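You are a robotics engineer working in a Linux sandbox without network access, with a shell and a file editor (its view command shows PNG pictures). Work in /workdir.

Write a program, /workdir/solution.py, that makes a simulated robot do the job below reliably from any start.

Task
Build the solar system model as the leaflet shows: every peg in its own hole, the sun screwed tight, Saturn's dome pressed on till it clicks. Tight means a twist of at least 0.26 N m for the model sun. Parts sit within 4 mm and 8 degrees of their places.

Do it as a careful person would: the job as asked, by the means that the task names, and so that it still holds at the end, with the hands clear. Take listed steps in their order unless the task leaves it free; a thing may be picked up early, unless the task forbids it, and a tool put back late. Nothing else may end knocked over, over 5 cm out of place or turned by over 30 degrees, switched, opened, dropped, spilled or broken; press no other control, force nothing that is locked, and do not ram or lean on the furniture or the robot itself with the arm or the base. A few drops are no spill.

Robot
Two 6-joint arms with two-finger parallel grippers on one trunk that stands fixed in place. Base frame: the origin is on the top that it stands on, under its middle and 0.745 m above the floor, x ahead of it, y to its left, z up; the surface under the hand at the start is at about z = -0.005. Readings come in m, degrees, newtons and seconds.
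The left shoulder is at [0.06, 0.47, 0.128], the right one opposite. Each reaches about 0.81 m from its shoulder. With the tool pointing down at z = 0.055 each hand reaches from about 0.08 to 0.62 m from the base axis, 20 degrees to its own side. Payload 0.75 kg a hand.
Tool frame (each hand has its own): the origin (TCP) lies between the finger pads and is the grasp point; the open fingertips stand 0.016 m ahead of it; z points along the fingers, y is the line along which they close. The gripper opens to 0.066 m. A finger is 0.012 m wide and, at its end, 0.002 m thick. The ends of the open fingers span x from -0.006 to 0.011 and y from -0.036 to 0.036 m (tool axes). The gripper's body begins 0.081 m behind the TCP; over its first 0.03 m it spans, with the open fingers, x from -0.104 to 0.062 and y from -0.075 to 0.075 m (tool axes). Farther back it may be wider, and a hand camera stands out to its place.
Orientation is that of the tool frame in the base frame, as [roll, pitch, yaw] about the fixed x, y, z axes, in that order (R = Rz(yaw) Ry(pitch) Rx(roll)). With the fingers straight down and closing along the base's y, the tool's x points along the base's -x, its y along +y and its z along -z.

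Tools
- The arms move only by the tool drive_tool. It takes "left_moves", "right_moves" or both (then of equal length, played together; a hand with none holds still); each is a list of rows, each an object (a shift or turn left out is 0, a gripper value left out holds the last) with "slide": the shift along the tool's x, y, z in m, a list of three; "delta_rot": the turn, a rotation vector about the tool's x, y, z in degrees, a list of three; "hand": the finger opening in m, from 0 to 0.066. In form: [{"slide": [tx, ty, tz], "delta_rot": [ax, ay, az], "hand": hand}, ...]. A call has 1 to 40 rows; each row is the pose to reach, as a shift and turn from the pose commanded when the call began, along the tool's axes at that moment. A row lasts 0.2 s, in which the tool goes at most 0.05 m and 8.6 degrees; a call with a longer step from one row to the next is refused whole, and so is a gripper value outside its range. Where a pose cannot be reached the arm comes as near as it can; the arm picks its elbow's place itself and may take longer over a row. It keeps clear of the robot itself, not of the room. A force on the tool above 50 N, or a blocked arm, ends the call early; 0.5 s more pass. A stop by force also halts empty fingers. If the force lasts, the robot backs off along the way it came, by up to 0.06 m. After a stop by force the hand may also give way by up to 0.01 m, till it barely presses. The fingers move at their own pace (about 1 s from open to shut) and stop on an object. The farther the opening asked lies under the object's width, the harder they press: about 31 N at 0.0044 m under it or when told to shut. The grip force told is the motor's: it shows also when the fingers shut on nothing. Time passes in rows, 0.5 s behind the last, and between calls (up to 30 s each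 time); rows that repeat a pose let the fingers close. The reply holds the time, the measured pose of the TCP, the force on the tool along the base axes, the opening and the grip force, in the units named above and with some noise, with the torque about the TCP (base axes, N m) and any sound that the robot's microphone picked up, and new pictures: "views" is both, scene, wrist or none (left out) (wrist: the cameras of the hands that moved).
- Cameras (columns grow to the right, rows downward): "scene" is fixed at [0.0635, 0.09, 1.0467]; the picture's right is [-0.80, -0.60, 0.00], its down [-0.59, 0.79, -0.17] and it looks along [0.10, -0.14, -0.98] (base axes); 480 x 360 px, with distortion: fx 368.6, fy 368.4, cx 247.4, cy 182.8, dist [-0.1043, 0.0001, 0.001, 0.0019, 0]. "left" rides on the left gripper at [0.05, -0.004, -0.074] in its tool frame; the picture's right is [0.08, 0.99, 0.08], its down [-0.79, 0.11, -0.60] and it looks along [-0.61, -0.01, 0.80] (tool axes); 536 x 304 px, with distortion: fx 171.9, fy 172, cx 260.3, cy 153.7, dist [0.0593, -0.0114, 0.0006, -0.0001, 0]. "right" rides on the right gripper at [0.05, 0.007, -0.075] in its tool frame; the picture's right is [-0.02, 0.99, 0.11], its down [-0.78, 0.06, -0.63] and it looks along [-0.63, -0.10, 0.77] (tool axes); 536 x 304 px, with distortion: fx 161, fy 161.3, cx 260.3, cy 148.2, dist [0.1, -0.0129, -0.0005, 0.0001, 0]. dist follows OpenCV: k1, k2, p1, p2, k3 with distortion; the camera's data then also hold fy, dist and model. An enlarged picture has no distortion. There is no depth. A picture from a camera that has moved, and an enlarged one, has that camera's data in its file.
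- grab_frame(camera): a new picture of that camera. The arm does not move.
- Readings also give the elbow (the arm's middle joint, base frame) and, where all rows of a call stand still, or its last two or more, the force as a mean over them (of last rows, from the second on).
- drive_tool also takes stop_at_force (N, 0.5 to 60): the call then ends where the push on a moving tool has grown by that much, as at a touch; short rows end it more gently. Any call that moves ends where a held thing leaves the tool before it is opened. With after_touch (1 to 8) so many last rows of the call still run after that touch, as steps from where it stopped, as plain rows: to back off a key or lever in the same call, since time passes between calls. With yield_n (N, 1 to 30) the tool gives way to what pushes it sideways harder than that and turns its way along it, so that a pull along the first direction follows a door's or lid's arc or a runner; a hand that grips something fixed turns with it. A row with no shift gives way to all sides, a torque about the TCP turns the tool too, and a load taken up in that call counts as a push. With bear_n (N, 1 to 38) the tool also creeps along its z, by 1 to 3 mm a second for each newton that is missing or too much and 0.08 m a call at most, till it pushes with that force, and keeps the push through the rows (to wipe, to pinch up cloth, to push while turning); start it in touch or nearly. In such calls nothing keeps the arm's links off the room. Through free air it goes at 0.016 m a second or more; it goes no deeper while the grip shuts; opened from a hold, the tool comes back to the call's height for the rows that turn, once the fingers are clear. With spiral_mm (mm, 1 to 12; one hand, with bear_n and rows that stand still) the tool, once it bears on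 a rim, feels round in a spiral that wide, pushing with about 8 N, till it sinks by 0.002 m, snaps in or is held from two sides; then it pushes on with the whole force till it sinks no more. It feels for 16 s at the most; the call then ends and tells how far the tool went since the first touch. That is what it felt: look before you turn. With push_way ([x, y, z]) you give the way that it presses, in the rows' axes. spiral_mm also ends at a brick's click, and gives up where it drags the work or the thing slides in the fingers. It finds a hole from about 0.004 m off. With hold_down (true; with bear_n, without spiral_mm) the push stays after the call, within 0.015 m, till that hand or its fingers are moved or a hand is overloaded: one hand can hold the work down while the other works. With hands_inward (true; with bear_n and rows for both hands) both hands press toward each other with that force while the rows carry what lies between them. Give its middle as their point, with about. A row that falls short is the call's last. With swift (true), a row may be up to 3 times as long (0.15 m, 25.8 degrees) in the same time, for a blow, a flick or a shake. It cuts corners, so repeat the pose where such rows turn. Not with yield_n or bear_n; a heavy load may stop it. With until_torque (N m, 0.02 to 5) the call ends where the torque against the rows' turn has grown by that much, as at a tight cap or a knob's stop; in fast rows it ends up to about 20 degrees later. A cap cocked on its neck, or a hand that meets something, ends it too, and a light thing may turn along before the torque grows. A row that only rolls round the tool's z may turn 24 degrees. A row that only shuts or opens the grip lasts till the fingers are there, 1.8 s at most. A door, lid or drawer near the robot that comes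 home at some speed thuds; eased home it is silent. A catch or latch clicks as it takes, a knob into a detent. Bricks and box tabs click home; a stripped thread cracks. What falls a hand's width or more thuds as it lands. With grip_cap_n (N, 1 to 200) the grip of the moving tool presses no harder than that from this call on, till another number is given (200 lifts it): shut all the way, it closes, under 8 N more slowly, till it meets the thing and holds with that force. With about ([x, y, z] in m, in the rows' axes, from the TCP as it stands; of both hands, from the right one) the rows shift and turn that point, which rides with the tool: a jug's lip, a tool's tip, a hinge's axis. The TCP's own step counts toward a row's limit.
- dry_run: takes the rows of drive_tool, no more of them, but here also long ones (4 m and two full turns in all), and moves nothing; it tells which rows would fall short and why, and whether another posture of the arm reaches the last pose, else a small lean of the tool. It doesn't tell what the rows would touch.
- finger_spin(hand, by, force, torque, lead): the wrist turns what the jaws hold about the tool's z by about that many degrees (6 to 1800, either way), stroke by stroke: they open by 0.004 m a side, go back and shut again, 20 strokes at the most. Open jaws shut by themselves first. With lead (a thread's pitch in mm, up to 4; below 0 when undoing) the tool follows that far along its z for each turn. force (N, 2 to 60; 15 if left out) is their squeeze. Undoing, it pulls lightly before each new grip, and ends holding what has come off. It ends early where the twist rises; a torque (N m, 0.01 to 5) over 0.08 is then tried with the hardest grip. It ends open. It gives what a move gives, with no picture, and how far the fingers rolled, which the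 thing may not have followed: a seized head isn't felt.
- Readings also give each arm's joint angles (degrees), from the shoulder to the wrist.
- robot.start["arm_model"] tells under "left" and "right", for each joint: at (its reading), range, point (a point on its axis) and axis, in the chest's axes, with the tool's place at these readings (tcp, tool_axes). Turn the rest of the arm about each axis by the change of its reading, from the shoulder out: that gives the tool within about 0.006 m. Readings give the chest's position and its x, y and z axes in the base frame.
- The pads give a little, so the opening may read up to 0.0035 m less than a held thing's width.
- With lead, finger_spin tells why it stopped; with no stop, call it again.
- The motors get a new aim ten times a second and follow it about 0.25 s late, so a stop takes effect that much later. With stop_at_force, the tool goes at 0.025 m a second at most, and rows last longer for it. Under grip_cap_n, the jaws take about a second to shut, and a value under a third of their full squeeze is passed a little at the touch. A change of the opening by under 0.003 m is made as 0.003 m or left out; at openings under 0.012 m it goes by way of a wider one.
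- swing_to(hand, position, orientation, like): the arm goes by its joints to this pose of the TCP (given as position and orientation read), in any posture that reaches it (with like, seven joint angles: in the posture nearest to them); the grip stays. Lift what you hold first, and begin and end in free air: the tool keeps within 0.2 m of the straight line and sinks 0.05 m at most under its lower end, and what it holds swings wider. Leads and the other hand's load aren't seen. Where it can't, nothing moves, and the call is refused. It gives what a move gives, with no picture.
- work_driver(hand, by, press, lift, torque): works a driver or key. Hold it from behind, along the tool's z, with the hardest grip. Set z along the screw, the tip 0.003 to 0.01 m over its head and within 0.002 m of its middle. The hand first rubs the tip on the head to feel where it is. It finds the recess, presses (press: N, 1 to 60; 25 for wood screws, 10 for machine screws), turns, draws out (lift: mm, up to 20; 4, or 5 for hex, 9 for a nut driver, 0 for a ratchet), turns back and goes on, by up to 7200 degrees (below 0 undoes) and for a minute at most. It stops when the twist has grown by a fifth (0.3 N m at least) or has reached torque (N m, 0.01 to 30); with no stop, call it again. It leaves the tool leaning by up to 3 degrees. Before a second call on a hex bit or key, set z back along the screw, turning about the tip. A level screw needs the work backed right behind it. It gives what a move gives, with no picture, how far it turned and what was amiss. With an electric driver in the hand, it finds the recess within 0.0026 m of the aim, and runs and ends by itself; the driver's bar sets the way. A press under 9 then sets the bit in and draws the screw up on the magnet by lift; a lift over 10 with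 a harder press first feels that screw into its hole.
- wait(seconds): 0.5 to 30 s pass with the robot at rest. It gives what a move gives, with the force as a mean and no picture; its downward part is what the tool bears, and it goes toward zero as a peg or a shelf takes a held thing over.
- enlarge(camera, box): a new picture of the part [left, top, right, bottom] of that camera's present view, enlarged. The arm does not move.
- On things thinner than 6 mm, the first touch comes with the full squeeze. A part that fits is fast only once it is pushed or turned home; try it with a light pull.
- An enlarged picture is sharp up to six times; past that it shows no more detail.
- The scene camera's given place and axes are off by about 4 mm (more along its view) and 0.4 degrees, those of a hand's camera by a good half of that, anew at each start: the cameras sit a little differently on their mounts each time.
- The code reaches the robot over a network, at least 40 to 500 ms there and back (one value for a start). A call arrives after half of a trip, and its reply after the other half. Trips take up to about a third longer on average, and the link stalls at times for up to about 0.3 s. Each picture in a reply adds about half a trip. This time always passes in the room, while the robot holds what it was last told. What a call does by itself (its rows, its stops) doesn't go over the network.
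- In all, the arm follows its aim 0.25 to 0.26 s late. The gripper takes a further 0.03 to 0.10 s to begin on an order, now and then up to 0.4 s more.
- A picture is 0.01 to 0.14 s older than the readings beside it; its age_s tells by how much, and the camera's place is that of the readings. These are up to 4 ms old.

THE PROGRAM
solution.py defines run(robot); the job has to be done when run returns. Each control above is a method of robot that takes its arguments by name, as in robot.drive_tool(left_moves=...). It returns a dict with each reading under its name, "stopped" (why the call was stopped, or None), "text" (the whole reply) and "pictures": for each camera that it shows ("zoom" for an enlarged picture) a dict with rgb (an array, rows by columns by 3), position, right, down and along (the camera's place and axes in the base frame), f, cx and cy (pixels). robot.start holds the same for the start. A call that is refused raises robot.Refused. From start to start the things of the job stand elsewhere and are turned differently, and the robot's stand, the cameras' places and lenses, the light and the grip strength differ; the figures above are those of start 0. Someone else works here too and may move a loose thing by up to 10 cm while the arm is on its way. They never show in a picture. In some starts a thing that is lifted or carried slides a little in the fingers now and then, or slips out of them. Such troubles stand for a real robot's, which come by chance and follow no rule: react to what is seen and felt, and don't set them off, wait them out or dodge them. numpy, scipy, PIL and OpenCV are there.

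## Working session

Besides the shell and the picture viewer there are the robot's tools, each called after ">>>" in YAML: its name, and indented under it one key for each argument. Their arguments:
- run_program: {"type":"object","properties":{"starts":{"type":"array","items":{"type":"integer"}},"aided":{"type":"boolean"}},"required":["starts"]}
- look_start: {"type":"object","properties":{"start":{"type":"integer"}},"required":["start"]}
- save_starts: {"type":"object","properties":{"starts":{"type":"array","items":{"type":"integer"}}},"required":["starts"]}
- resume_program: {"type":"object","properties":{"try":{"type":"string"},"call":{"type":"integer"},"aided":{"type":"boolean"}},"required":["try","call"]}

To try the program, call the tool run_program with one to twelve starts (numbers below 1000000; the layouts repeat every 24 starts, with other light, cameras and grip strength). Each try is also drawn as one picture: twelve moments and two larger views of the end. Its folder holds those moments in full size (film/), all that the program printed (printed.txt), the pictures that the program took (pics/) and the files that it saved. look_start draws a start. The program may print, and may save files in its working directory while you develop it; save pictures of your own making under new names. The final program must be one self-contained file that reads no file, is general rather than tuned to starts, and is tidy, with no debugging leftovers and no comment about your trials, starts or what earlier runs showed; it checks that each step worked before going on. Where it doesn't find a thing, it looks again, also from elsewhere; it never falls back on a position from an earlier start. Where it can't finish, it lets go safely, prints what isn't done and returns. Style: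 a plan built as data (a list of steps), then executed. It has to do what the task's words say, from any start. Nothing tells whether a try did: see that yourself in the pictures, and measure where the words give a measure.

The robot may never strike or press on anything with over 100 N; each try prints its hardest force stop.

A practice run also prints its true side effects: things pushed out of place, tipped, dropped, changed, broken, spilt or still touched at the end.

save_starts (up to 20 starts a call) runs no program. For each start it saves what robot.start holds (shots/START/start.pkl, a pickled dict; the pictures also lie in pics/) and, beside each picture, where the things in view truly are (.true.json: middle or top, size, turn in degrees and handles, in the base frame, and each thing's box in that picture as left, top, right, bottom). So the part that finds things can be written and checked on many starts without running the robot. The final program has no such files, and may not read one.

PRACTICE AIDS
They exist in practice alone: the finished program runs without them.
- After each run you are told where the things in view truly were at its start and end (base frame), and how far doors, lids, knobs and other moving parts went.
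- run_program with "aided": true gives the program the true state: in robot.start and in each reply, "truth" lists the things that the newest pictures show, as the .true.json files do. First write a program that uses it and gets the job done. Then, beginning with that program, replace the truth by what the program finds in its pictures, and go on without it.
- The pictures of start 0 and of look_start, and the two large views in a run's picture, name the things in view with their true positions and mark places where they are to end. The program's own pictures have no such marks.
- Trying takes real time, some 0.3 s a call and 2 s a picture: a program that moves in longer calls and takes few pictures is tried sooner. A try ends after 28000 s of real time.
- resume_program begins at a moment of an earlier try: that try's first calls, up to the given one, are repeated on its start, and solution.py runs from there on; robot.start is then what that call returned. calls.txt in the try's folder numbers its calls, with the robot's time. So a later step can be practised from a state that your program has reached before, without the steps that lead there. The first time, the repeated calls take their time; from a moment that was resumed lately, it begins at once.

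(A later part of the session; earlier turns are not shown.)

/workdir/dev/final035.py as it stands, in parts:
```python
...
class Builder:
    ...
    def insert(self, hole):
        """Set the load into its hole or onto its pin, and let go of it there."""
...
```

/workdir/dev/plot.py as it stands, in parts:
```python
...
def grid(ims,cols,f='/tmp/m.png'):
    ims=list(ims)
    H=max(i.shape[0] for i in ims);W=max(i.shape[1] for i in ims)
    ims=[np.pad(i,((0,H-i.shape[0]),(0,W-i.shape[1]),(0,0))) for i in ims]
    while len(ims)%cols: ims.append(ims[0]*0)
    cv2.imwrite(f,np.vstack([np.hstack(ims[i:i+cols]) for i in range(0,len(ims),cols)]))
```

>>> run_program:
  starts: [153,154,155,156,157,158,159,160,161,162,163,171]

```text
start 153: the program ran to its end; ended at 1299 s after 1029 calls; force stops 0; side effects: none; picture: runs/035_start153/film.png
truly, at the start (base frame, m): model mercury middle [0.205, -0.249, 0.023], turned 103.0 degrees; model venus middle [0.286, 0.186, 0.025], turned -97.0 degrees; model earth middle [0.167, -0.284, 0.02], turned -55.0 degrees; model mars middle [0.388, 0.153, 0.024], turned 107.0 degrees; model jupiter middle [0.255, 0.124, 0.033], turned -126.0 degrees; saturn bowl middle [0.297, -0.187, 0.027], turned -66.0 degrees; model uranus middle [0.165, 0.117, 0.028], turned -112.0 degrees; model neptune middle [0.357, 0.178, 0.028], turned -113.0 degrees; model moon middle [0.156, 0.269, 0.002], turned -1.0 degrees; saturn ring middle [0.311, -0.284, 0.011], turned 77.0 degrees; model sun middle [0.432, -0.198, 0.018], turned 1.0 degrees; saturn dome middle [0.391, -0.276, 0.021], turned -85.0 degrees; orbit disc middle [0.291, -0.026, 0.013], turned -85.0 degrees; cream work board middle [0.291, -0.026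, 0.005], turned -85.0 degrees; solar system leaflet middle [0.561, -0.018, 0.125], turned -82.0 degrees; pink t-shirt middle [0.366, -0.496, 0.024], its own corners (two of the hem, then the upper outer ends) [[0.378, -0.575, -0.006], [0.363, -0.504, -0.007], [0.459, -0.438, -0.007], [0.295, -0.558, -0.007]], the middle of its top edge [0.38, -0.411, -0.003], 20% lying open
truly, at the end (base frame, m): model mercury middle [0.249, -0.016, 0.028], turned 149.0 degrees; model venus middle [0.27, -0.075, 0.03], turned -32.0 degrees; model earth middle [0.266, 0.028, 0.031], turned 143.0 degrees; model mars middle [0.228, -0.058, 0.029], turned 116.0 degrees; model jupiter middle [0.337, 0.037, 0.038], turned -108.0 degrees; saturn bowl middle [0.358, -0.083, 0.032], turned -68.0 degrees; model uranus middle [0.292, -0.122, 0.033], turned -90.0 degrees; model neptune middle [0.391, -0.01, 0.033], turned 138.0 degrees; saturn ring middle [0.359, -0.083, 0.052], turned -103.0 degrees; model sun middle [0.292, -0.028, 0.046], turned -4.0 degrees; saturn dome middle [0.358, -0.083, 0.065], turned 163.0 degrees; pink t-shirt middle [0.366, -0.496, 0.024], its own corners (two of the hem, then the upper outer ends) [[0.378, -0.575, -0.006], [0.363, -0.504, -0.007], [0.459, -0.438, -0.007], [0.295, -0.558, -0.007]], the middle of its top edge [0.38, -0.411, -0.003], 20% lying open
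Trouble: the venus is out of its place
Trouble: the uranus is out of its place
Trouble: the venus is out of its place
Trouble: the uranus is out of its place
Trouble: the venus is out of its place
Not done: review model

start 154: the program ran to its end; ended at 1085 s after 754 calls; force stops 0; side effects: none; picture: runs/035_start154/film.png
truly, at the start (base frame, m): model mercury middle [0.437, 0.157, 0.028], turned -45.0 degrees; model venus middle [0.259, 0.216, 0.031], turned -20.0 degrees; model earth middle [0.218, -0.265, 0.031], turned 5.0 degrees; model mars middle [0.211, -0.3, 0.03], turned 126.0 degrees; model jupiter middle [0.36, 0.274, 0.033], turned 152.0 degrees; saturn bowl middle [0.305, -0.212, 0.032], turned 35.0 degrees; model uranus middle [0.149, 0.044, 0.028], turned -107.0 degrees; model neptune middle [0.342, 0.11, 0.033], turned 163.0 degrees; model moon middle [0.168, 0.211, 0.022], turned 59.0 degrees; saturn ring middle [0.315, -0.322, 0.017], turned -93.0 degrees; model sun middle [0.406, -0.215, 0.025], turned 54.0 degrees; saturn dome middle [0.393, -0.321, 0.027], turned -90.0 degrees; orbit disc middle [0.317, -0.069, 0.019], turned -90.0 degrees; cream work board middle [0.317, -0.069, 0.01], turned -90.0 degrees; pink t-shirt middle [0.35, -0.543, 0.03], its own corners (two of the hem, then the upper outer ends) [[0.355, -0.622, 0.0], [0.346, -0.55, -0.001], [0.448, -0.494, -0.001], [0.273, -0.598, -0.001]], the middle of its top edge [0.372, -0.46, 0.003], 20% lying open; solar system leaflet middle [0.568, -0.105, 0.131], turned -91.0 degrees
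truly, at the end (base frame, m): model mercury middle [0.277, -0.055, 0.033], turned -102.0 degrees; model venus middle [0.292, -0.114, 0.035], turned 12.0 degrees; model earth middle [0.297, -0.013, 0.036], turned 175.0 degrees; model mars middle [0.253, -0.093, 0.034], turned 55.0 degrees; model jupiter middle [0.367, -0.009, 0.043], turned -167.0 degrees; saturn bowl middle [0.378, -0.129, 0.037], turned 14.0 degrees; model uranus middle [0.31, -0.161, 0.038], turned -96.0 degrees; model neptune middle [0.416, -0.06, 0.038], turned -151.0 degrees; model moon middle [0.262, -0.002, 0.032], turned 176.0 degrees; saturn ring middle [0.379, -0.129, 0.057], turned -116.0 degrees; model sun middle [0.318, -0.069, 0.051], turned 128.0 degrees; saturn dome middle [0.378, -0.129, 0.069], turned 164.0 degrees; pink t-shirt middle [0.35, -0.543, 0.03], its own corners (two of the hem, then the upper outer ends) [[0.355, -0.622, 0.0], [0.346, -0.55, -0.001], [0.448, -0.494, -0.001], [0.273, -0.598, -0.001]], the middle of its top edge [0.372, -0.46, 0.003], 20% lying open; orbit disc middle [0.318, -0.069, 0.019], turned -90.0 degrees
The model is built.

start 155: the program ran to its end; ended at 1805 s after 1509 calls; force stops 0; side effects: none; picture: runs/035_start155/film.png
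truly, at the start (base frame, m): model venus middle [0.346, 0.325, 0.033], turned -60.0 degrees; model earth middle [0.153, 0.023, 0.028], turned -14.0 degrees; model mars middle [0.45, 0.346, 0.026], turned -82.0 degrees; model jupiter middle [0.454, 0.219, 0.041], turned -141.0 degrees; saturn bowl middle [0.332, -0.179, 0.035], turned 57.0 degrees; model uranus middle [0.317, 0.203, 0.036], turned 170.0 degrees; model neptune middle [0.396, 0.311, 0.036], turned 64.0 degrees; saturn ring middle [0.318, -0.238, 0.019], turned 88.0 degrees; model sun middle [0.403, -0.137, 0.035], turned -59.0 degrees; saturn dome middle [0.4, -0.242, 0.029], turned -93.0 degrees; orbit disc middle [0.337, 0.023, 0.021], turned -93.0 degrees; cream work board middle [0.337, 0.023, 0.012], turned -93.0 degrees; solar system leaflet middle [0.601, 0.009, 0.132], turned -93.0 degrees; pink t-shirt middle [0.342, -0.453, 0.031], its own corners (two of the hem, then the upper outer ends) [[0.343, -0.532, 0.001], [0.338, -0.459, 0.001], [0.443, -0.409, 0.0], [0.263, -0.503, 0.0]], the middle of its top edge [0.369, -0.37, 0.004], 20% lying open
truly, at the end (base frame, m): model mercury middle [0.295, 0.041, 0.035], turned -42.0 degrees; model venus middle [0.306, -0.021, 0.038], turned 12.0 degrees; model earth middle [0.318, 0.083, 0.039], turned -1.0 degrees; model mars middle [0.267, 0.003, 0.037], turned -123.0 degrees; model jupiter middle [0.392, 0.081, 0.046], turned 140.0 degrees; model uranus middle [0.321, -0.072, 0.041], turned 103.0 degrees; model neptune middle [0.439, 0.025, 0.04], turned -74.0 degrees; model moon middle [0.284, 0.097, 0.035], turned -114.0 degrees; saturn ring middle [0.506, 0.019, 0.022], turned -24.0 degrees; model sun middle [0.336, 0.023, 0.054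], turned -124.0 degrees; saturn dome middle [0.4, -0.242, 0.029], turned -93.0 degrees; pink t-shirt middle [0.342, -0.453, 0.031], its own corners (two of the hem, then the upper outer ends) [[0.343, -0.532, 0.001], [0.338, -0.459, 0.001], [0.443, -0.409, 0.0], [0.263, -0.503, 0.0]], the middle of its top edge [0.369, -0.37, 0.004], 20% lying open
Trouble: the bowl is not where it was
Trouble: the ring slipped out of the fingers
Trouble: the ring is nowhere to be seen
Trouble: the ring did not show from nearby
Trouble: the ring is nowhere to be seen
Trouble: the ring is nowhere to be seen
Not done: fit ring, fit dome, click dome, straighten dome, review model

start 156: the program ran to its end; ended at 1337 s after 1029 calls; force stops 0; side effects: none; picture: runs/035_start156/film.png
truly, at the start (base frame, m): model mercury middle [0.186, -0.103, 0.021], turned 162.0 degrees; model venus middle [0.377, 0.411, 0.004], turned -4.0 degrees; model earth middle [0.185, 0.026, 0.024], turned 52.0 degrees; model mars middle [0.425, 0.231, 0.028], turned -131.0 degrees; model jupiter middle [0.428, 0.357, 0.037], turned 45.0 degrees; saturn bowl middle [0.351, -0.085, 0.031], turned -58.0 degrees; model uranus middle [0.179, 0.192, 0.027], turned -156.0 degrees; model neptune middle [0.351, 0.366, 0.032], turned -153.0 degrees; model moon middle [0.201, 0.328, 0.026], turned -67.0 degrees; saturn ring middle [0.34, -0.196, 0.015], turned 88.0 degrees; model sun middle [0.437, -0.082, 0.023], turned 91.0 degrees; saturn dome middle [0.422, -0.192, 0.025], turned -88.0 degrees; orbit disc middle [0.335, 0.064, 0.017], turned -88.0 degrees; cream work board middle [0.335, 0.064, 0.008], turned -88.0 degrees; solar system leaflet middle [0.606, 0.071, 0.128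], turned -86.0 degrees; pink t-shirt middle [0.384, -0.409, 0.028], its own corners (two of the hem, then the upper outer ends) [[0.392, -0.488, -0.003], [0.38, -0.417, -0.003], [0.48, -0.356, -0.003], [0.309, -0.467, -0.003]], the middle of its top edge [0.403, -0.325, 0.001], 20% lying open
truly, at the end (base frame, m): model mercury middle [0.292, 0.079, 0.032], turned -130.0 degrees; model venus middle [0.309, 0.019, 0.034], turned -108.0 degrees; model earth middle [0.31, 0.123, 0.035], turned 72.0 degrees; model mars middle [0.268, 0.039, 0.033], turned -102.0 degrees; model jupiter middle [0.383, 0.129, 0.042], turned 3.0 degrees; saturn bowl middle [0.398, 0.006, 0.036], turned -74.0 degrees; model uranus middle [0.329, -0.029, 0.037], turned -33.0 degrees; model neptune middle [0.435, 0.078, 0.037], turned 47.0 degrees; model moon middle [0.275, 0.133, 0.031], turned 61.0 degrees; saturn ring middle [0.398, 0.006, 0.057], turned 27.0 degrees; model sun middle [0.334, 0.066, 0.05], turned 37.0 degrees; saturn dome middle [0.398, 0.006, 0.069], turned -2.0 degrees; pink t-shirt middle [0.384, -0.409, 0.028], its own corners (two of the hem, then the upper outer ends) [[0.392, -0.488, -0.003], [0.38, -0.417, -0.003], [0.48, -0.356, -0.003], [0.309, -0.467, -0.003]], the middle of its top edge [0.403, -0.325, 0.001], 20% lying open; cream work board middle [0.334, 0.064, 0.008], turned -88.0 degrees; orbit disc middle [0.334, 0.066, 0.017], turned -88.0 degrees
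Trouble: the moon is out of its place
Trouble: the moon is out of its place
Trouble: the moon is out of its place
Trouble: the moon is out of its place
Trouble: the moon is out of its place
Not done: review model

start 157: the program ran to its end; ended at 1390 s after 812 calls; force stops 0; side effects: none; picture: runs/035_start157/film.png
truly, at the start (base frame, m): model mercury middle [0.119, -0.354, 0.02], turned 151.0 degrees; model venus middle [0.464, 0.138, 0.023], turned -107.0 degrees; model earth middle [0.137, -0.174, 0.023], turned 103.0 degrees; model mars middle [0.366, 0.26, 0.022], turned 167.0 degrees; model jupiter middle [0.356, 0.133, 0.036], turned 107.0 degrees; saturn bowl middle [0.276, -0.248, 0.03], turned -102.0 degrees; model uranus middle [0.166, 0.137, 0.026], turned 76.0 degrees; model neptune middle [0.444, 0.215, 0.031], turned -35.0 degrees; saturn ring middle [0.269, -0.325, 0.014], turned 81.0 degrees; model sun middle [0.342, -0.198, 0.022], turned 99.0 degrees; saturn dome middle [0.35, -0.333, 0.024], turned -96.0 degrees; orbit disc middle [0.3, -0.068, 0.016], turned -96.0 degrees; cream work board middle [0.3, -0.068, 0.008], turned -96.0 degrees; solar system leaflet middle [0.563, -0.095, 0.128], turned -96.0 degrees; pink t-shirt middle [0.281, -0.543, 0.027], its own corners (two of the hem, then the upper outer ends) [[0.278, -0.622, -0.004], [0.277, -0.55, -0.004], [0.384, -0.504, -0.004], [0.199, -0.59, -0.004]], the middle of its top edge [0.312, -0.462, 0.0], 20% lying open
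truly, at the end (base frame, m): model mercury middle [0.261, -0.048, 0.031], turned -102.0 degrees; model venus middle [0.27, -0.11, 0.033], turned -113.0 degrees; model earth middle [0.286, -0.008, 0.034], turned -116.0 degrees; model mars middle [0.232, -0.084, 0.032], turned 64.0 degrees; model jupiter middle [0.358, -0.012, 0.041], turned 128.0 degrees; saturn bowl middle [0.356, -0.135, 0.035], turned -153.0 degrees; model uranus middle [0.283, -0.16, 0.036], turned 101.0 degrees; model neptune middle [0.403, -0.069, 0.036], turned -29.0 degrees; model moon middle [0.252, 0.008, 0.03], turned 85.0 degrees; saturn ring middle [0.356, -0.136, 0.056], turned -93.0 degrees; model sun middle [0.301, -0.067, 0.049], turned 18.0 degrees; saturn dome middle [0.355, -0.135, 0.068], turned 146.0 degrees; pink t-shirt middle [0.281, -0.543, 0.027], its own corners (two of the hem, then the upper outer ends) [[0.278, -0.622, -0.004], [0.277, -0.55, -0.004], [0.384, -0.504, -0.004], [0.199, -0.59, -0.004]], the middle of its top edge [0.312, -0.462, 0.0], 20% lying open; orbit disc middle [0.301, -0.067, 0.016], turned -96.0 degrees
The model is built.

start 158: the program ran to its end; ended at 1352 s after 781 calls; force stops 0; side effects: none; picture: runs/035_start158/film.png
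truly, at the start (base frame, m): model mercury middle [0.207, -0.096, 0.03], turned 138.0 degrees; model earth middle [0.327, 0.307, 0.033], turned 47.0 degrees; model mars middle [0.404, 0.387, 0.025], turned -163.0 degrees; model jupiter middle [0.472, 0.298, 0.04], turned 166.0 degrees; saturn bowl middle [0.358, -0.103, 0.034], turned 169.0 degrees; model uranus middle [0.359, 0.205, 0.036], turned -91.0 degrees; model neptune middle [0.255, 0.273, 0.035], turned -2.0 degrees; saturn ring middle [0.318, -0.215, 0.018], turned -75.0 degrees; model sun middle [0.45, -0.128, 0.026], turned -76.0 degrees; saturn dome middle [0.4, -0.22, 0.028], turned -93.0 degrees; orbit disc middle [0.339, 0.047, 0.02], turned -93.0 degrees; cream work board middle [0.339, 0.047, 0.011], turned -93.0 degrees; solar system leaflet middle [0.608, -0.012, 0.131], turned -94.0 degrees; pink t-shirt middle [0.34, -0.429, 0.03], its own corners (two of the hem, then the upper outer ends) [[0.34, -0.508, 0.0], [0.336, -0.435, 0.0], [0.441, -0.385, 0.0], [0.26, -0.479, 0.0]], the middle of its top edge [0.368, -0.346, 0.003], 20% lying open
truly, at the end (base frame, m): model mercury middle [0.296, 0.069, 0.035], turned -170.0 degrees; model venus middle [0.308, 0.007, 0.037], turned 128.0 degrees; model earth middle [0.32, 0.112, 0.038], turned -85.0 degrees; model mars middle [0.268, 0.031, 0.036], turned 121.0 degrees; model jupiter middle [0.393, 0.11, 0.045], turned 83.0 degrees; saturn bowl middle [0.396, -0.015, 0.039], turned 163.0 degrees; model uranus middle [0.323, -0.044, 0.04], turned -4.0 degrees; model neptune middle [0.441, 0.054, 0.04], turned -124.0 degrees; saturn ring middle [0.396, -0.015, 0.06], turned -154.0 degrees; model sun middle [0.337, 0.052, 0.054], turned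 -155.0 degrees; saturn dome middle [0.396, -0.015, 0.073], turned -152.0 degrees; pink t-shirt middle [0.34, -0.429, 0.03], its own corners (two of the hem, then the upper outer ends) [[0.34, -0.508, 0.0], [0.336, -0.435, 0.0], [0.441, -0.385, 0.0], [0.26, -0.479, 0.0]], the middle of its top edge [0.368, -0.346, 0.003], 20% lying open
The model is built.

start 159: the program ran to its end; ended at 1545 s after 919 calls; force stops 0; side effects: none; picture: runs/035_start159/film.png
truly, at the start (base frame, m): model mercury middle [0.172, -0.174, 0.02], turned -169.0 degrees; model venus middle [0.288, 0.327, 0.022], turned -113.0 degrees; model earth middle [0.195, -0.308, 0.023], turned -16.0 degrees; model mars middle [0.318, 0.261, 0.027], turned -48.0 degrees; model jupiter middle [0.302, 0.17, 0.035], turned 59.0 degrees; saturn bowl middle [0.303, -0.169, 0.029], turned 99.0 degrees; model uranus middle [0.118, 0.104, 0.025], turned -144.0 degrees; model neptune middle [0.362, 0.346, 0.025], turned -85.0 degrees; model moon middle [0.218, 0.267, 0.025], turned -38.0 degrees; saturn ring middle [0.332, -0.257, 0.014], turned 113.0 degrees; model sun middle [0.393, -0.202, 0.022], turned -55.0 degrees; saturn dome middle [0.412, -0.248, 0.024], turned -83.0 degrees; orbit disc middle [0.307, -0.003, 0.016], turned -83.0 degrees; cream work board middle [0.307, -0.003, 0.007], turned -83.0 degrees; solar system leaflet middle [0.572, 0.016, 0.127], turned -82.0 degrees; pink t-shirt middle [0.393, -0.471, 0.027], its own corners (two of the hem, then the upper outer ends) [[0.406, -0.549, -0.004], [0.389, -0.478, -0.004], [0.485, -0.41, -0.004], [0.323, -0.534, -0.004]], the middle of its top edge [0.405, -0.385, 0.0], 20% lying open
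truly, at the end (base frame, m): model mercury middle [0.264, 0.005, 0.03], turned -11.0 degrees; model venus middle [0.285, -0.053, 0.033], turned 1.0 degrees; model earth middle [0.28, 0.049, 0.033], turned 133.0 degrees; model mars middle [0.243, -0.036, 0.031], turned 57.0 degrees; model jupiter middle [0.351, 0.059, 0.04], turned 71.0 degrees; saturn bowl middle [0.373, -0.06, 0.034], turned -150.0 degrees; model uranus middle [0.307, -0.099, 0.036], turned -122.0 degrees; model neptune middle [0.405, 0.013, 0.035], turned 110.0 degrees; model moon middle [0.245, 0.057, 0.029], turned -139.0 degrees; saturn ring middle [0.372, -0.06, 0.055], turned 58.0 degrees; model sun middle [0.306, -0.005, 0.048], turned 77.0 degrees; saturn dome middle [0.373, -0.06, 0.067], turned -172.0 degrees; pink t-shirt middle [0.393, -0.471, 0.027], its own corners (two of the hem, then the upper outer ends) [[0.406, -0.549, -0.004], [0.389, -0.478, -0.004], [0.485, -0.41, -0.004], [0.323, -0.534, -0.004]], the middle of its top edge [0.405, -0.385, 0.0], 20% lying open
Trouble: the bowl is not where it was
The model is built.

start 160: the program ran to its end; ended at 1443 s after 815 calls; force stops 0; side effects: none; picture: runs/035_start160/film.png
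truly, at the start (base frame, m): model mercury middle [0.23, -0.269, 0.025], turned -75.0 degrees; model venus middle [0.471, 0.098, 0.021], turned -96.0 degrees; model earth middle [0.13, -0.074, 0.022], turned 161.0 degrees; model mars middle [0.382, 0.311, 0.02], turned -162.0 degrees; model jupiter middle [0.324, 0.105, 0.035], turned 102.0 degrees; saturn bowl middle [0.335, -0.208, 0.029], turned -23.0 degrees; model uranus middle [0.184, 0.102, 0.024], turned -86.0 degrees; model neptune middle [0.451, 0.284, 0.024], turned -179.0 degrees; model moon middle [0.197, 0.31, 0.018], turned 54.0 degrees; saturn ring middle [0.327, -0.319, 0.013], turned -109.0 degrees; model sun middle [0.439, -0.276, 0.021], turned -77.0 degrees; saturn dome middle [0.409, -0.319, 0.023], turned -90.0 degrees; orbit disc middle [0.331, -0.06, 0.015], turned -90.0 degrees; cream work board middle [0.331, -0.06, 0.006], turned -90.0 degrees; solar system leaflet middle [0.596, -0.06, 0.126], turned -90.0 degrees; pink t-shirt middle [0.363, -0.535, 0.026], its own corners (two of the hem, then the upper outer ends) [[0.368, -0.614, -0.005], [0.359, -0.542, -0.005], [0.461, -0.486, -0.005], [0.286, -0.59, -0.005]], the middle of its top edge [0.385, -0.451, -0.001], 20% lying open
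truly, at the end (base frame, m): model mercury middle [0.289, -0.045, 0.03], turned 125.0 degrees; model venus middle [0.304, -0.106, 0.032], turned -175.0 degrees; model earth middle [0.31, -0.003, 0.033], turned -160.0 degrees; model mars middle [0.263, -0.085, 0.031], turned 107.0 degrees; model jupiter middle [0.382, 0.0, 0.04], turned 48.0 degrees; saturn bowl middle [0.392, -0.123, 0.034], turned -31.0 degrees; model uranus middle [0.321, -0.155, 0.035], turned -68.0 degrees; model neptune middle [0.432, -0.053, 0.035], turned 74.0 degrees; model moon middle [0.275, 0.009, 0.029], turned 168.0 degrees; saturn ring middle [0.391, -0.123, 0.054], turned -153.0 degrees; model sun middle [0.33, -0.061, 0.048], turned -144.0 degrees; saturn dome middle [0.391, -0.123, 0.067], turned 153.0 degrees; pink t-shirt middle [0.363, -0.535, 0.026], its own corners (two of the hem, then the upper outer ends) [[0.368, -0.614, -0.005], [0.359, -0.542, -0.005], [0.461, -0.486, -0.005], [0.286, -0.59, -0.005]], the middle of its top edge [0.385, -0.451, -0.001], 20% lying open; orbit disc middle [0.33, -0.061, 0.015], turned -90.0 degrees
The model is built.

start 161: the program ran to its end; ended at 1159 s after 825 calls; force stops 0; side effects: none; picture: runs/035_start161/film.png
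truly, at the start (base frame, m): model mercury middle [0.143, -0.001, 0.019], turned -111.0 degrees; model venus middle [0.426, 0.328, 0.027], turned 54.0 degrees; model earth middle [0.24, -0.093, 0.028], turned -37.0 degrees; model mars middle [0.419, 0.436, 0.02], turned -34.0 degrees; model jupiter middle [0.26, 0.421, 0.029], turned -22.0 degrees; saturn bowl middle [0.365, -0.121, 0.029], turned 112.0 degrees; model uranus middle [0.099, 0.075, 0.025], turned 27.0 degrees; model neptune middle [0.336, 0.33, 0.03], turned 124.0 degrees; model moon middle [0.107, 0.345, 0.019], turned -99.0 degrees; saturn ring middle [0.345, -0.178, 0.013], turned 106.0 degrees; model sun middle [0.415, -0.067, 0.029], turned -111.0 degrees; saturn dome middle [0.426, -0.169, 0.023], turned -84.0 degrees; orbit disc middle [0.321, 0.081, 0.015], turned -84.0 degrees; cream work board middle [0.321, 0.081, 0.006], turned -84.0 degrees; solar system leaflet middle [0.584, 0.11, 0.127], turned -84.0 degrees; pink t-shirt middle [0.403, -0.387, 0.026], its own corners (two of the hem, then the upper outer ends) [[0.417, -0.466, -0.005], [0.4, -0.395, -0.005], [0.496, -0.328, -0.005], [0.333, -0.45, -0.005]], the middle of its top edge [0.416, -0.302, -0.001], 20% lying open
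truly, at the end (base frame, m): model mercury middle [0.278, 0.092, 0.03], turned -49.0 degrees; model venus middle [0.3, 0.033, 0.032], turned 164.0 degrees; model earth middle [0.294, 0.137, 0.033], turned 17.0 degrees; model mars middle [0.257, 0.05, 0.031], turned 51.0 degrees; model jupiter middle [0.366, 0.147, 0.04], turned 15.0 degrees; saturn bowl middle [0.389, 0.026, 0.034], turned 83.0 degrees; model uranus middle [0.323, -0.014, 0.035], turned -9.0 degrees; model neptune middle [0.421, 0.101, 0.035], turned 136.0 degrees; model moon middle [0.258, 0.145, 0.029], turned 82.0 degrees; saturn ring middle [0.389, 0.026, 0.055], turned 37.0 degrees; model sun middle [0.321, 0.081, 0.048], turned -6.0 degrees; saturn dome middle [0.389, 0.026, 0.067], turned -54.0 degrees; pink t-shirt middle [0.403, -0.387, 0.026], its own corners (two of the hem, then the upper outer ends) [[0.417, -0.466, -0.005], [0.4, -0.395, -0.005], [0.496, -0.328, -0.005], [0.333, -0.45, -0.005]], the middle of its top edge [0.416, -0.302, -0.001], 20% lying open; cream work board middle [0.321, 0.081, 0.006], turned -84.0 degrees; orbit disc middle [0.321, 0.081, 0.015], turned -84.0 degrees
The model is built.

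start 162: the program ran to its end; ended at 1489 s after 1059 calls; force stops 0; side effects: none; picture: runs/035_start162/film.png
truly, at the start (base frame, m): model mercury middle [0.304, -0.309, 0.017], turned -99.0 degrees; model venus middle [0.351, 0.224, 0.025], turned 101.0 degrees; model earth middle [0.218, -0.152, 0.026], turned -152.0 degrees; model jupiter middle [0.457, 0.328, 0.033], turned -178.0 degrees; saturn bowl middle [0.352, -0.127, 0.027], turned -73.0 degrees; model uranus middle [0.276, 0.273, 0.029], turned 104.0 degrees; model neptune middle [0.305, 0.346, 0.028], turned 164.0 degrees; saturn ring middle [0.337, -0.211, 0.011], turned 78.0 degrees; model sun middle [0.428, -0.063, 0.019], turned 72.0 degrees; saturn dome middle [0.419, -0.208, 0.021], turned -88.0 degrees; orbit disc middle [0.333, 0.049, 0.013], turned -88.0 degrees; cream work board middle [0.333, 0.049, 0.004], turned -88.0 degrees; solar system leaflet middle [0.598, 0.028, 0.125], turned -86.0 degrees; pink t-shirt middle [0.38, -0.424, 0.024], its own corners (two of the hem, then the upper outer ends) [[0.387, -0.503, -0.007], [0.376, -0.432, -0.007], [0.477, -0.372, -0.007], [0.305, -0.482, -0.007]], the middle of its top edge [0.399, -0.34, -0.003], 20% lying open
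truly, at the end (base frame, m): model mercury middle [0.293, 0.064, 0.028], turned 148.0 degrees; model venus middle [0.311, 0.003, 0.03], turned -162.0 degrees; model earth middle [0.313, 0.107, 0.031], turned -88.0 degrees; model mars middle [0.269, 0.023, 0.029], turned 81.0 degrees; model jupiter middle [0.385, 0.112, 0.038], turned 124.0 degrees; saturn bowl middle [0.399, -0.01, 0.032], turned -103.0 degrees; model uranus middle [0.33, -0.045, 0.033], turned -157.0 degrees; model neptune middle [0.437, 0.061, 0.033], turned -152.0 degrees; saturn ring middle [0.399, -0.01, 0.053], turned 17.0 degrees; model sun middle [0.335, 0.05, 0.046], turned 139.0 degrees; saturn dome middle [0.399, -0.01, 0.065], turned -36.0 degrees; pink t-shirt middle [0.38, -0.424, 0.024], its own corners (two of the hem, then the upper outer ends) [[0.387, -0.503, -0.007], [0.376, -0.432, -0.007], [0.477, -0.372, -0.007], [0.305, -0.482, -0.007]], the middle of its top edge [0.399, -0.34, -0.003], 20% lying open
Trouble: the dome does not go into its place
Trouble: the moon is out of its place
The model is built.

start 163: the program ran to its end; ended at 1402 s after 977 calls; force stops 0; side effects: none; picture: runs/035_start163/film.png
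truly, at the start (base frame, m): model mercury middle [0.11, -0.16, 0.017], turned -153.0 degrees; model venus middle [0.371, 0.227, 0.025], turned -121.0 degrees; model earth middle [0.158, -0.173, 0.026], turned 46.0 degrees; model mars middle [0.296, 0.287, 0.018], turned -167.0 degrees; model jupiter middle [0.322, 0.125, 0.033], turned -100.0 degrees; saturn bowl middle [0.339, -0.224, 0.027], turned -23.0 degrees; model uranus middle [0.192, 0.141, 0.028], turned 36.0 degrees; model neptune middle [0.474, 0.229, 0.022], turned 55.0 degrees; model moon middle [0.147, 0.303, 0.017], turned -100.0 degrees; saturn ring middle [0.273, -0.317, 0.011], turned 102.0 degrees; model sun middle [0.413, -0.244, 0.018], turned 23.0 degrees; saturn dome middle [0.354, -0.322, 0.021], turned -94.0 degrees; orbit disc middle [0.294, -0.058, 0.013], turned -94.0 degrees; cream work board middle [0.294, -0.058, 0.004], turned -94.0 degrees; solar system leaflet middle [0.564, -0.092, 0.125], turned -95.0 degrees; pink t-shirt middle [0.294, -0.534, 0.024], its own corners (two of the hem, then the upper outer ends) [[0.294, -0.613, -0.007], [0.29, -0.541, -0.007], [0.395, -0.491, -0.007], [0.214, -0.584, -0.007]], the middle of its top edge [0.322, -0.452, -0.003], 20% lying open
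truly, at the end (base frame, m): model mercury middle [0.253, -0.042, 0.028], turned 2.0 degrees; model venus middle [0.264, -0.104, 0.03], turned -94.0 degrees; model earth middle [0.277, -0.001, 0.031], turned -159.0 degrees; model mars middle [0.225, -0.079, 0.029], turned -77.0 degrees; model jupiter middle [0.349, -0.003, 0.038], turned 177.0 degrees; saturn bowl middle [0.351, -0.126, 0.032], turned -117.0 degrees; model uranus middle [0.279, -0.154, 0.033], turned 64.0 degrees; model neptune middle [0.396, -0.059, 0.033], turned 67.0 degrees; model moon middle [0.243, 0.014, 0.027], turned 23.0 degrees; saturn ring middle [0.351, -0.127, 0.053], turned 58.0 degrees; model sun middle [0.294, -0.06, 0.046], turned -163.0 degrees; saturn dome middle [0.35, -0.126, 0.065], turned -104.0 degrees; pink t-shirt middle [0.294, -0.534, 0.024], its own corners (two of the hem, then the upper outer ends) [[0.294, -0.613, -0.007], [0.29, -0.541, -0.007], [0.395, -0.491, -0.007], [0.214, -0.584, -0.007]], the middle of its top edge [0.322, -0.452, -0.003], 20% lying open; orbit disc middle [0.294, -0.06, 0.013], turned -94.0 degrees
Trouble: the arm was stopped on its way
Trouble: the sun slipped out of the fingers
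Trouble: the bowl is not where it was
The model is built.

start 171: the program ran to its end; ended at 1355 s after 820 calls; force stops 0; side effects: none; picture: runs/035_start171/film.png
truly, at the start (base frame, m): model mercury middle [0.132, -0.216, 0.024], turned 24.0 degrees; model venus middle [0.335, 0.247, 0.026], turned 163.0 degrees; model earth middle [0.207, -0.244, 0.033], turned -151.0 degrees; model mars middle [0.435, 0.049, 0.031], turned 152.0 degrees; model jupiter middle [0.322, 0.067, 0.04], turned 2.0 degrees; saturn bowl middle [0.298, -0.28, 0.034], turned -57.0 degrees; model uranus middle [0.165, 0.129, 0.029], turned -46.0 degrees; model neptune middle [0.44, 0.132, 0.035], turned -73.0 degrees; model moon middle [0.221, 0.184, 0.029], turned -62.0 degrees; saturn ring middle [0.291, -0.358, 0.018], turned -106.0 degrees; model sun middle [0.37, -0.298, 0.034], turned -138.0 degrees; saturn dome middle [0.375, -0.365, 0.028], turned -11.0 degrees; orbit disc middle [0.317, -0.094, 0.02], turned -95.0 degrees; cream work board middle [0.317, -0.094, 0.011], turned -95.0 degrees; solar system leaflet middle [0.572, -0.126, 0.131], turned -94.0 degrees; pink t-shirt middle [0.31, -0.57, 0.03], its own corners (two of the hem, then the upper outer ends) [[0.308, -0.649, -0.001], [0.305, -0.577, -0.001], [0.412, -0.529, -0.001], [0.229, -0.619, -0.001]], the middle of its top edge [0.339, -0.488, 0.003], 20% lying open
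truly, at the end (base frame, m): model mercury middle [0.276, -0.076, 0.035], turned 50.0 degrees; model venus middle [0.286, -0.14, 0.037], turned -54.0 degrees; model earth middle [0.3, -0.034, 0.038], turned -127.0 degrees; model mars middle [0.246, -0.114, 0.036], turned 134.0 degrees; model jupiter middle [0.375, -0.037, 0.045], turned 26.0 degrees; saturn bowl middle [0.374, -0.164, 0.039], turned -93.0 degrees; model uranus middle [0.3, -0.191, 0.04], turned -23.0 degrees; model neptune middle [0.421, -0.095, 0.04], turned -152.0 degrees; model moon middle [0.265, -0.02, 0.034], turned 25.0 degrees; saturn ring middle [0.375, -0.164, 0.06], turned 83.0 degrees; model sun middle [0.317, -0.095, 0.054], turned 121.0 degrees; saturn dome middle [0.374, -0.164, 0.073], turned -24.0 degrees; pink t-shirt middle [0.31, -0.57, 0.03], its own corners (two of the hem, then the upper outer ends) [[0.308, -0.649, -0.001], [0.305, -0.577, -0.001], [0.412, -0.529, -0.001], [0.229, -0.619, -0.001]], the middle of its top edge [0.339, -0.488, 0.003], 20% lying open; orbit disc middle [0.317, -0.095, 0.02], turned -95.0 degrees; cream work board middle [0.317, -0.094, 0.011], turned -95.0 degrees; jacket middle [-0.062, 0.721, 0.32], turned 0.0 degrees
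The model is built.
```

View /workdir/runs/035_start155/film.png

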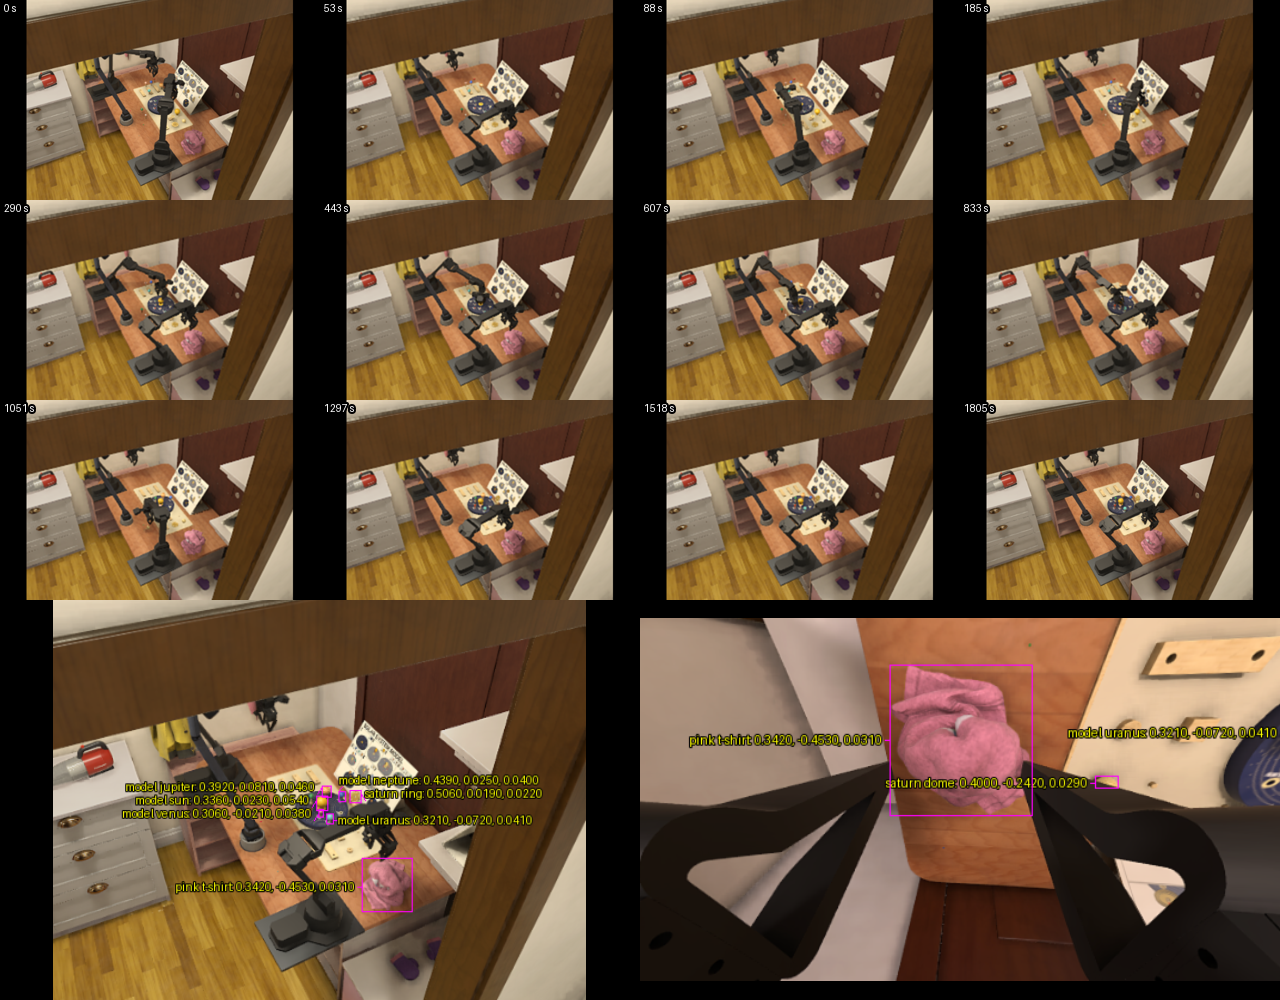

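```bash
cd /workdir; ls runs/035_start155 runs/035_start155/pics | head -20; ls runs/035_start155/pics | wc -l; sed -n '600,640p' runs/035_start155/calls.txt | cut -c1-200; cat dev/mk.sh; cat dev/harness.py 2>/dev/null | head -80; df -h /workdir | tail -1
```

```text
runs/035_start155:
calls.txt
film
film.png
pics
printed.txt
solution.py

runs/035_start155/pics:
000_left.json
000_left.png
000_right.json
000_right.png
000_scene.json
000_scene.png
009_zoom.json
009_zoom.png
010_zoom.json
010_zoom.png
011_zoom.json
1822
600 829.3 s enlarge
601 833.1 s drive_tool
602 836.1 s drive_tool
603 837.4 s drive_tool
604 837.6 s enlarge
605 840.7 s drive_tool
606 841.8 s drive_tool
607 842.8 s drive_tool
608 843.9 s drive_tool
609 845.0 s drive_tool
610 846.8 s drive_tool
611 848.4 s drive_tool
612 848.6 s enlarge
613 852.7 s drive_tool
614 856.6 s drive_tool
615 856.8 s enlarge
616 858.7 s enlarge
617 863.0 s drive_tool
618 864.0 s drive_tool
619 865.1 s drive_tool
620 866.2 s drive_tool
621 867.2 s drive_tool
622 868.3 s drive_tool
623 869.4 s drive_tool
624 870.4 s drive_tool
625 871.5 s drive_tool
626 872.6 s drive_tool
627 874.0 s drive_tool
628 875.2 s drive_tool
629 877.5 s drive_tool
630 877.6 s enlarge
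631 879.5 s enlarge
632 882.9 s drive_tool
633 887.5 s drive_tool
634 892.8 s drive_tool
635 894.5 s drive_tool
636 894.6 s enlarge
637 900.5 s drive_tool
638 900.6 s enlarge
639 900.9 s enlarge
640 901.1 s enlarge
#!/bin/sh
cd /workdir; cat src/*.py "$@" dev/harness.py > solution.py; python3 -c "import ast;ast.parse(open('solution.py').read())"


# ---- development harness (not part of the final program)
import pickle as _pk, time as _time, traceback as _tb, os as _os, sys as _sys
np.set_printoptions(precision=4, suppress=True, linewidth=200)
class Rec:
    def __init__(s, robot):
        s.r = robot; s.start = robot.start; s.Refused = robot.Refused; s.truth = {}; s.n = 0; s.old = None; s.z = 0
        if robot.start.get('time_s', 1) > 0:
            _sys.path.insert(0, '/workdir/dev'); import replay
            run, n = open('/workdir/dev/resume.txt').read().split()
            s.old = replay.Replay('/workdir/runs/' + run); s.upto = int(n); s.start = s.old.start; s.old.Refused = s.Refused
        s.log = [('start', {}, s.strip(s.start))]; s.tr(s.start); s.t = 0; s.w0 = _time.time()
        s.out = open('dbg.txt', 'w')
    def tr(s, r):
        for t in r.get('truth') or []: s.truth[t['name'].split()[-1]] = t
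    def strip(s, r):
        r = dict(r); r['pictures'] = {k: {a: b for a, b in v.items() if a != 'rgb'} for k, v in r.get('pictures', {}).items()}; return r
    def __getattr__(s, name):
        if name.startswith('__'): raise AttributeError(name)
        def f(**kw):
            try: r = getattr(s.old if s.old and s.n < s.upto else s.r, name)(**kw)
            except s.Refused as e:
                s.n += 1; s.log.append((name, kw, {'refused': str(e)})); dbg('REFUSED', name, e); raise
            s.n += 1; s.z += name == 'enlarge'; s.log.append((name, kw, s.strip(r))); s.tr(r); s.t = r.get('time_s', s.t)
            if name != 'enlarge':
                x = [l for l in r['text'].split('\n') if l and not l.startswith(('time_s', 'left_', 'right_', 'chest', 'left joints allow', 'right joints allow'))]
                if x or r['stopped']: dbg('   >>', name, r['stopped'], '|', ' | '.join(x))
            return r
        return f
REC = None
def dbg(*a):
    if REC is None: return print(*a)
    print(f'[{REC.n} z{REC.z} {REC.t:.0f}s w{_time.time()-REC.w0:.0f}]', *a, file=REC.out, flush=True)
def mm(x): return np.round(np.asarray(x) * 1000, 1)
CASES = []
_refit = Part.refit
def _rf(part, v, slack, **k):
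    CASES.append(dict(n=REC.n, who=_sys._getframe(1).f_code.co_name, name=part.name, scale=part.scale, centre=part.centre, axis=part.axis, floor=part.floor, slack=slack,
      views=[dict(n=REC.n, f=v.f, middle=v.middle, size=v.size, C=v.C, M=v.M, opening=v.opening, tool=v.tool)]))
    return _refit(part, v, slack, **k)
Part.refit = _rf
SETS = []
_vi = View.__init__
def _init(s, pic, arm): _vi(s, pic, arm); s.n = REC.n if REC else 0
View.__init__ = _init
def _state(b, kind, views, **k):
    d = lambda x: (x.origin, x.yaw, x.scale)
    pp = lambda p: dict(name=p.name, scale=p.scale, centre=p.centre, axis=p.axis, floor=p.floor)
    pv = lambda v: dict(n=v.n, f=v.f, middle=v.middle, size=v.size, C=v.C, M=v.M, opening=v.opening, tool=v.tool)
    SETS.append(dict(kind=kind, n=REC.n if REC else 0, views=[pv(v) for v in views], disc=d(b.disc), board=d(b.board), parts=[pp(p) for p in b.parts.values()],
                     done=list(b.done), leaflet=tuple(b.leaflet), errors=[a.error for a in b.arms], **k))
_note, _recognise, _see_disc, _choose = Builder.note_parts, Part.recognise, Builder.see_disc, Builder.choose_move
def _n(b, names, views, *a, **k): _state(b, 'note', views, names=names); return _note(b, names, views, *a, **k)
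def _r(p, views, *a, **k):
    f = _sys._getframe(1)
    if f.f_code.co_name in ('locate', 'inspect'): _state(f.f_locals['self'], 'inspect', views, names=[p.name])
    return _recognise(p, views, *a, **k)
def _s(b, near):
    x = _see_disc(b, near); f = _sys._getframe(1)
    if f.f_code.co_name == 'review': _state(b, 'review', f.f_locals['views'])
    return x
def _c(b, part): _state(b, 'move', [], names=[part.name]); return _choose(b, part)
Builder.note_parts, Part.recognise, Builder.see_disc, Builder.choose_move = _n, _r, _s, _c
_main = run
def run(robot):
    global REC
    REC = Rec(robot)
    try: _main(REC)
    except BaseException:
        dbg(_tb.format_exc()); print('CRASH', _tb.format_exc()[-400:])
    finally:
        dbg('end'); _pk.dump(REC.log, open('log.pkl', 'wb')); _pk.dump(CASES, open('cases.pkl', 'wb')); _pk.dump(SETS, open('sets.pkl', 'wb'))
/dev/vda        252G   15G   68G  18% /
```

```bash
cd /workdir && cat dev/plot.py | head -30; awk '{print $1,$2,$4}' runs/035_start155/calls.txt | sed -n '640,790p' | awk '{printf "%s:%s%s ", $1, int($2), ($3=="enlarge"?"E":"")} END{print ""}' | fold -w 200; ls runs/035_start155/pics | grep png | sed -n '1,12p;240,300p' | tr '\n' ' '; cat runs/035_start155/pics/009_zoom.json
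```

```text
import numpy as np,cv2
COL=[(200,0,0),(0,150,0),(0,0,220),(0,150,200),(200,0,200),(0,0,0),(150,150,0),(120,120,120)]
def panel(series,title='',w=520,h=300,line=True):
    im=np.full((h,w,3),255,np.uint8)
    xs=np.concatenate([s[0] for s in series]);ys=np.concatenate([s[1] for s in series])
    x0,x1,y0,y1=np.nanmin(xs),np.nanmax(xs),np.nanmin(ys),np.nanmax(ys)
    f=lambda x,y:(int(50+(x-x0)/(x1-x0+1e-12)*(w-60)),int(h-20-(y-y0)/(y1-y0+1e-12)*(h-40)))
    for t in np.linspace(0,1,5):
        y=y0+t*(y1-y0);x=x0+t*(x1-x0)
        cv2.line(im,f(x0,y),f(x1,y),(225,)*3);cv2.line(im,f(x,y0),f(x,y1),(225,)*3)
        cv2.putText(im,'%.3g'%y,(2,f(x0,y)[1]+4),0,.38,(0,0,0));cv2.putText(im,'%.3g'%x,(f(x,y0)[0]-20,h-5),0,.38,(0,0,0))
    for k,(x,y) in enumerate(series):
        P=[f(a,b) for a,b in zip(x,y) if np.isfinite(a+b)]
        for p in P: cv2.circle(im,p,2,COL[k%8],-1)
        if line: cv2.polylines(im,[np.array(P)],False,COL[k%8],1,cv2.LINE_AA)
    cv2.putText(im,title,(60,13),0,.45,(0,0,0)); return im
def grid(ims,cols,f='/tmp/m.png'):
    ims=list(ims)
    H=max(i.shape[0] for i in ims);W=max(i.shape[1] for i in ims)
    ims=[np.pad(i,((0,H-i.shape[0]),(0,W-i.shape[1]),(0,0))) for i in ims]
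    while len(ims)%cols: ims.append(ims[0]*0)
    cv2.imwrite(f,np.vstack([np.hstack(ims[i:i+cols]) for i in range(0,len(ims),cols)]))
640:901E 641:901E 642:901E 643:901E 644:902E 645:906 646:906E 647:907E 648:907E 649:907E 650:907E 651:907E 652:908E 653:911 654:912E 655:912E 656:912E 657:912E 658:913E 659:913E 660:913E 661:919 662:9
19E 663:919E 664:919E 665:920E 666:920E 667:920E 668:920E 669:942 670:944 671:944E 672:949 673:949E 674:953 675:953E 676:959 677:959E 678:967 679:968 680:968E 681:972 682:973 683:974 684:975 685:976 6
86:977 687:979 688:979E 689:984 690:987 691:989 692:989E 693:993 694:994 695:996 696:997 697:998 698:999 699:1000 700:1001 701:1003 702:1005 703:1014 704:1014E 705:1014E 706:1014E 707:1014E 708:1015E 
709:1015E 710:1015E 711:1021 712:1021E 713:1021E 714:1021E 715:1022E 716:1022E 717:1022E 718:1022E 719:1026 720:1026E 721:1027E 722:1027E 723:1027E 724:1027E 725:1027E 726:1028E 727:1032 728:1033E 729
:1033E 730:1033E 731:1033E 732:1034E 733:1034E 734:1034E 735:1051 736:1053 737:1053E 738:1057 739:1058E 740:1062 741:1062E 742:1066 743:1067E 744:1071 745:1073 746:1073E 747:1076 748:1077 749:1079 750
:1080 751:1081 752:1082 753:1084 754:1084E 755:1089 756:1094 757:1095 758:1095E 759:1097E 760:1101 761:1102 762:1103 763:1104 764:1105 765:1106 766:1107 767:1108 768:1109 769:1111 770:1112 771:1113 77
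2:1115 773:1115E 774:1117E 775:1121 776:1124 777:1125 778:1125E 779:1129 780:1130 781:1131 782:1132 783:1133 784:1135 785:1136 786:1137E 787:1141 788:1145 789:1146 790:1147 
000_left.png 000_right.png 000_scene.png 009_zoom.png 010_zoom.png 011_zoom.png 012_zoom.png 013_zoom.png 014_zoom.png 015_zoom.png 016_zoom.png 017_zoom.png 1181_zoom.png 1182_zoom.png 1183_zoom.png 1184_zoom.png 1185_zoom.png 1186_zoom.png 1187_zoom.png 1189_zoom.png 118_zoom.png 1190_zoom.png 1191_zoom.png 1192_zoom.png 1193_zoom.png 1194_zoom.png 1195_zoom.png 1197_zoom.png 1198_zoom.png 1199_zoom.png 119_zoom.png 1200_zoom.png 1201_zoom.png 1202_zoom.png 1203_zoom.png 1205_zoom.png 1206_zoom.png 1207_zoom.png 1208_zoom.png 1209_zoom.png 120_zoom.png 1210_zoom.png 1211_zoom.png 1215_zoom.png 1219_zoom.png 1222_zoom.png 1223_zoom.png 1224_zoom.png 1225_zoom.png 1226_zoom.png 1227_zoom.png 1228_zoom.png 122_zoom.png 1230_zoom.png 1231_zoom.png 1232_zoom.png 1233_zoom.png 1234_zoom.png 1235_zoom.png 1236_zoom.png 123_zoom.png 1243_zoom.png 1244_zoom.png 1245_zoom.png 1246_zoom.png 1247_zoom.png 1248_zoom.png 1249_zoom.png 124_zoom.png 1251_zoom.png 1252_zoom.png 1253_zoom.png 1254_zoom.png {"position": [0.2467, 0.0575, 0.2684], "right": [0.2998, 0.9508, 0.0792], "down": [0.7747, -0.2911, 0.5614], "along": [0.5567, -0.1068, -0.8238], "f": 435.3, "cx": 670.0, "cy": 364.3, "age_s": 0.03}
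```

```bash
cd /workdir && cat > exp/pics.py <<'E'
import sys; sys.path.insert(0,'/workdir/dev')
import plot,cv2,os
run=sys.argv[1].replace('s','_start',1) if '_' not in sys.argv[1] else sys.argv[1]; ims=[]
ns=[]
for a in sys.argv[2:]:
    ns+=range(int(a.split('-')[0]),int(a.split('-')[-1])+1)
for n in ns:
    f='/workdir/runs/%s/pics/%03d_zoom.png'%(run,n)
    if os.path.exists(f):
        im=cv2.imread(f); cv2.putText(im,str(n),(5,22),0,.7,(0,0,255),2); ims.append(im)
if len(ims)>12: ims=[cv2.resize(i,None,fx=.72,fy=.72,interpolation=cv2.INTER_AREA) for i in ims]
plot.grid(ims,4 if len(ims)>12 else 3); print(len(ims))
E
awk '{print $1,$2,$4}' runs/035_start155/calls.txt | sed -n '786,850p' | awk '{printf "%s:%s%s ", $1, int($2), ($3=="enlarge"?"E":"")} END{print ""}' | fold -w 200; python3 exp/pics.py 035s155 773-815
```

```text
786:1137E 787:1141 788:1145 789:1146 790:1147 791:1148E 792:1150E 793:1152E 794:1156 795:1157 796:1158 797:1159 798:1160 799:1161 800:1163 801:1164 802:1166 803:1167 804:1169 805:1169E 806:1169E 807:1
170E 808:1170E 809:1170E 810:1170E 811:1171E 812:1174 813:1175E 814:1175E 815:1175E 816:1175E 817:1175E 818:1176E 819:1176E 820:1184 821:1185 822:1187 823:1188 824:1191 825:1192E 826:1192E 827:1192E 8
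28:1192E 829:1192E 830:1193E 831:1193E 832:1195 833:1196E 834:1196E 835:1196E 836:1196E 837:1197E 838:1197E 839:1197E 840:1204 841:1204E 842:1204E 843:1205E 844:1205E 845:1205E 846:1205E 847:1206E 848
:1210 849:1210E 850:1210E 
22
```

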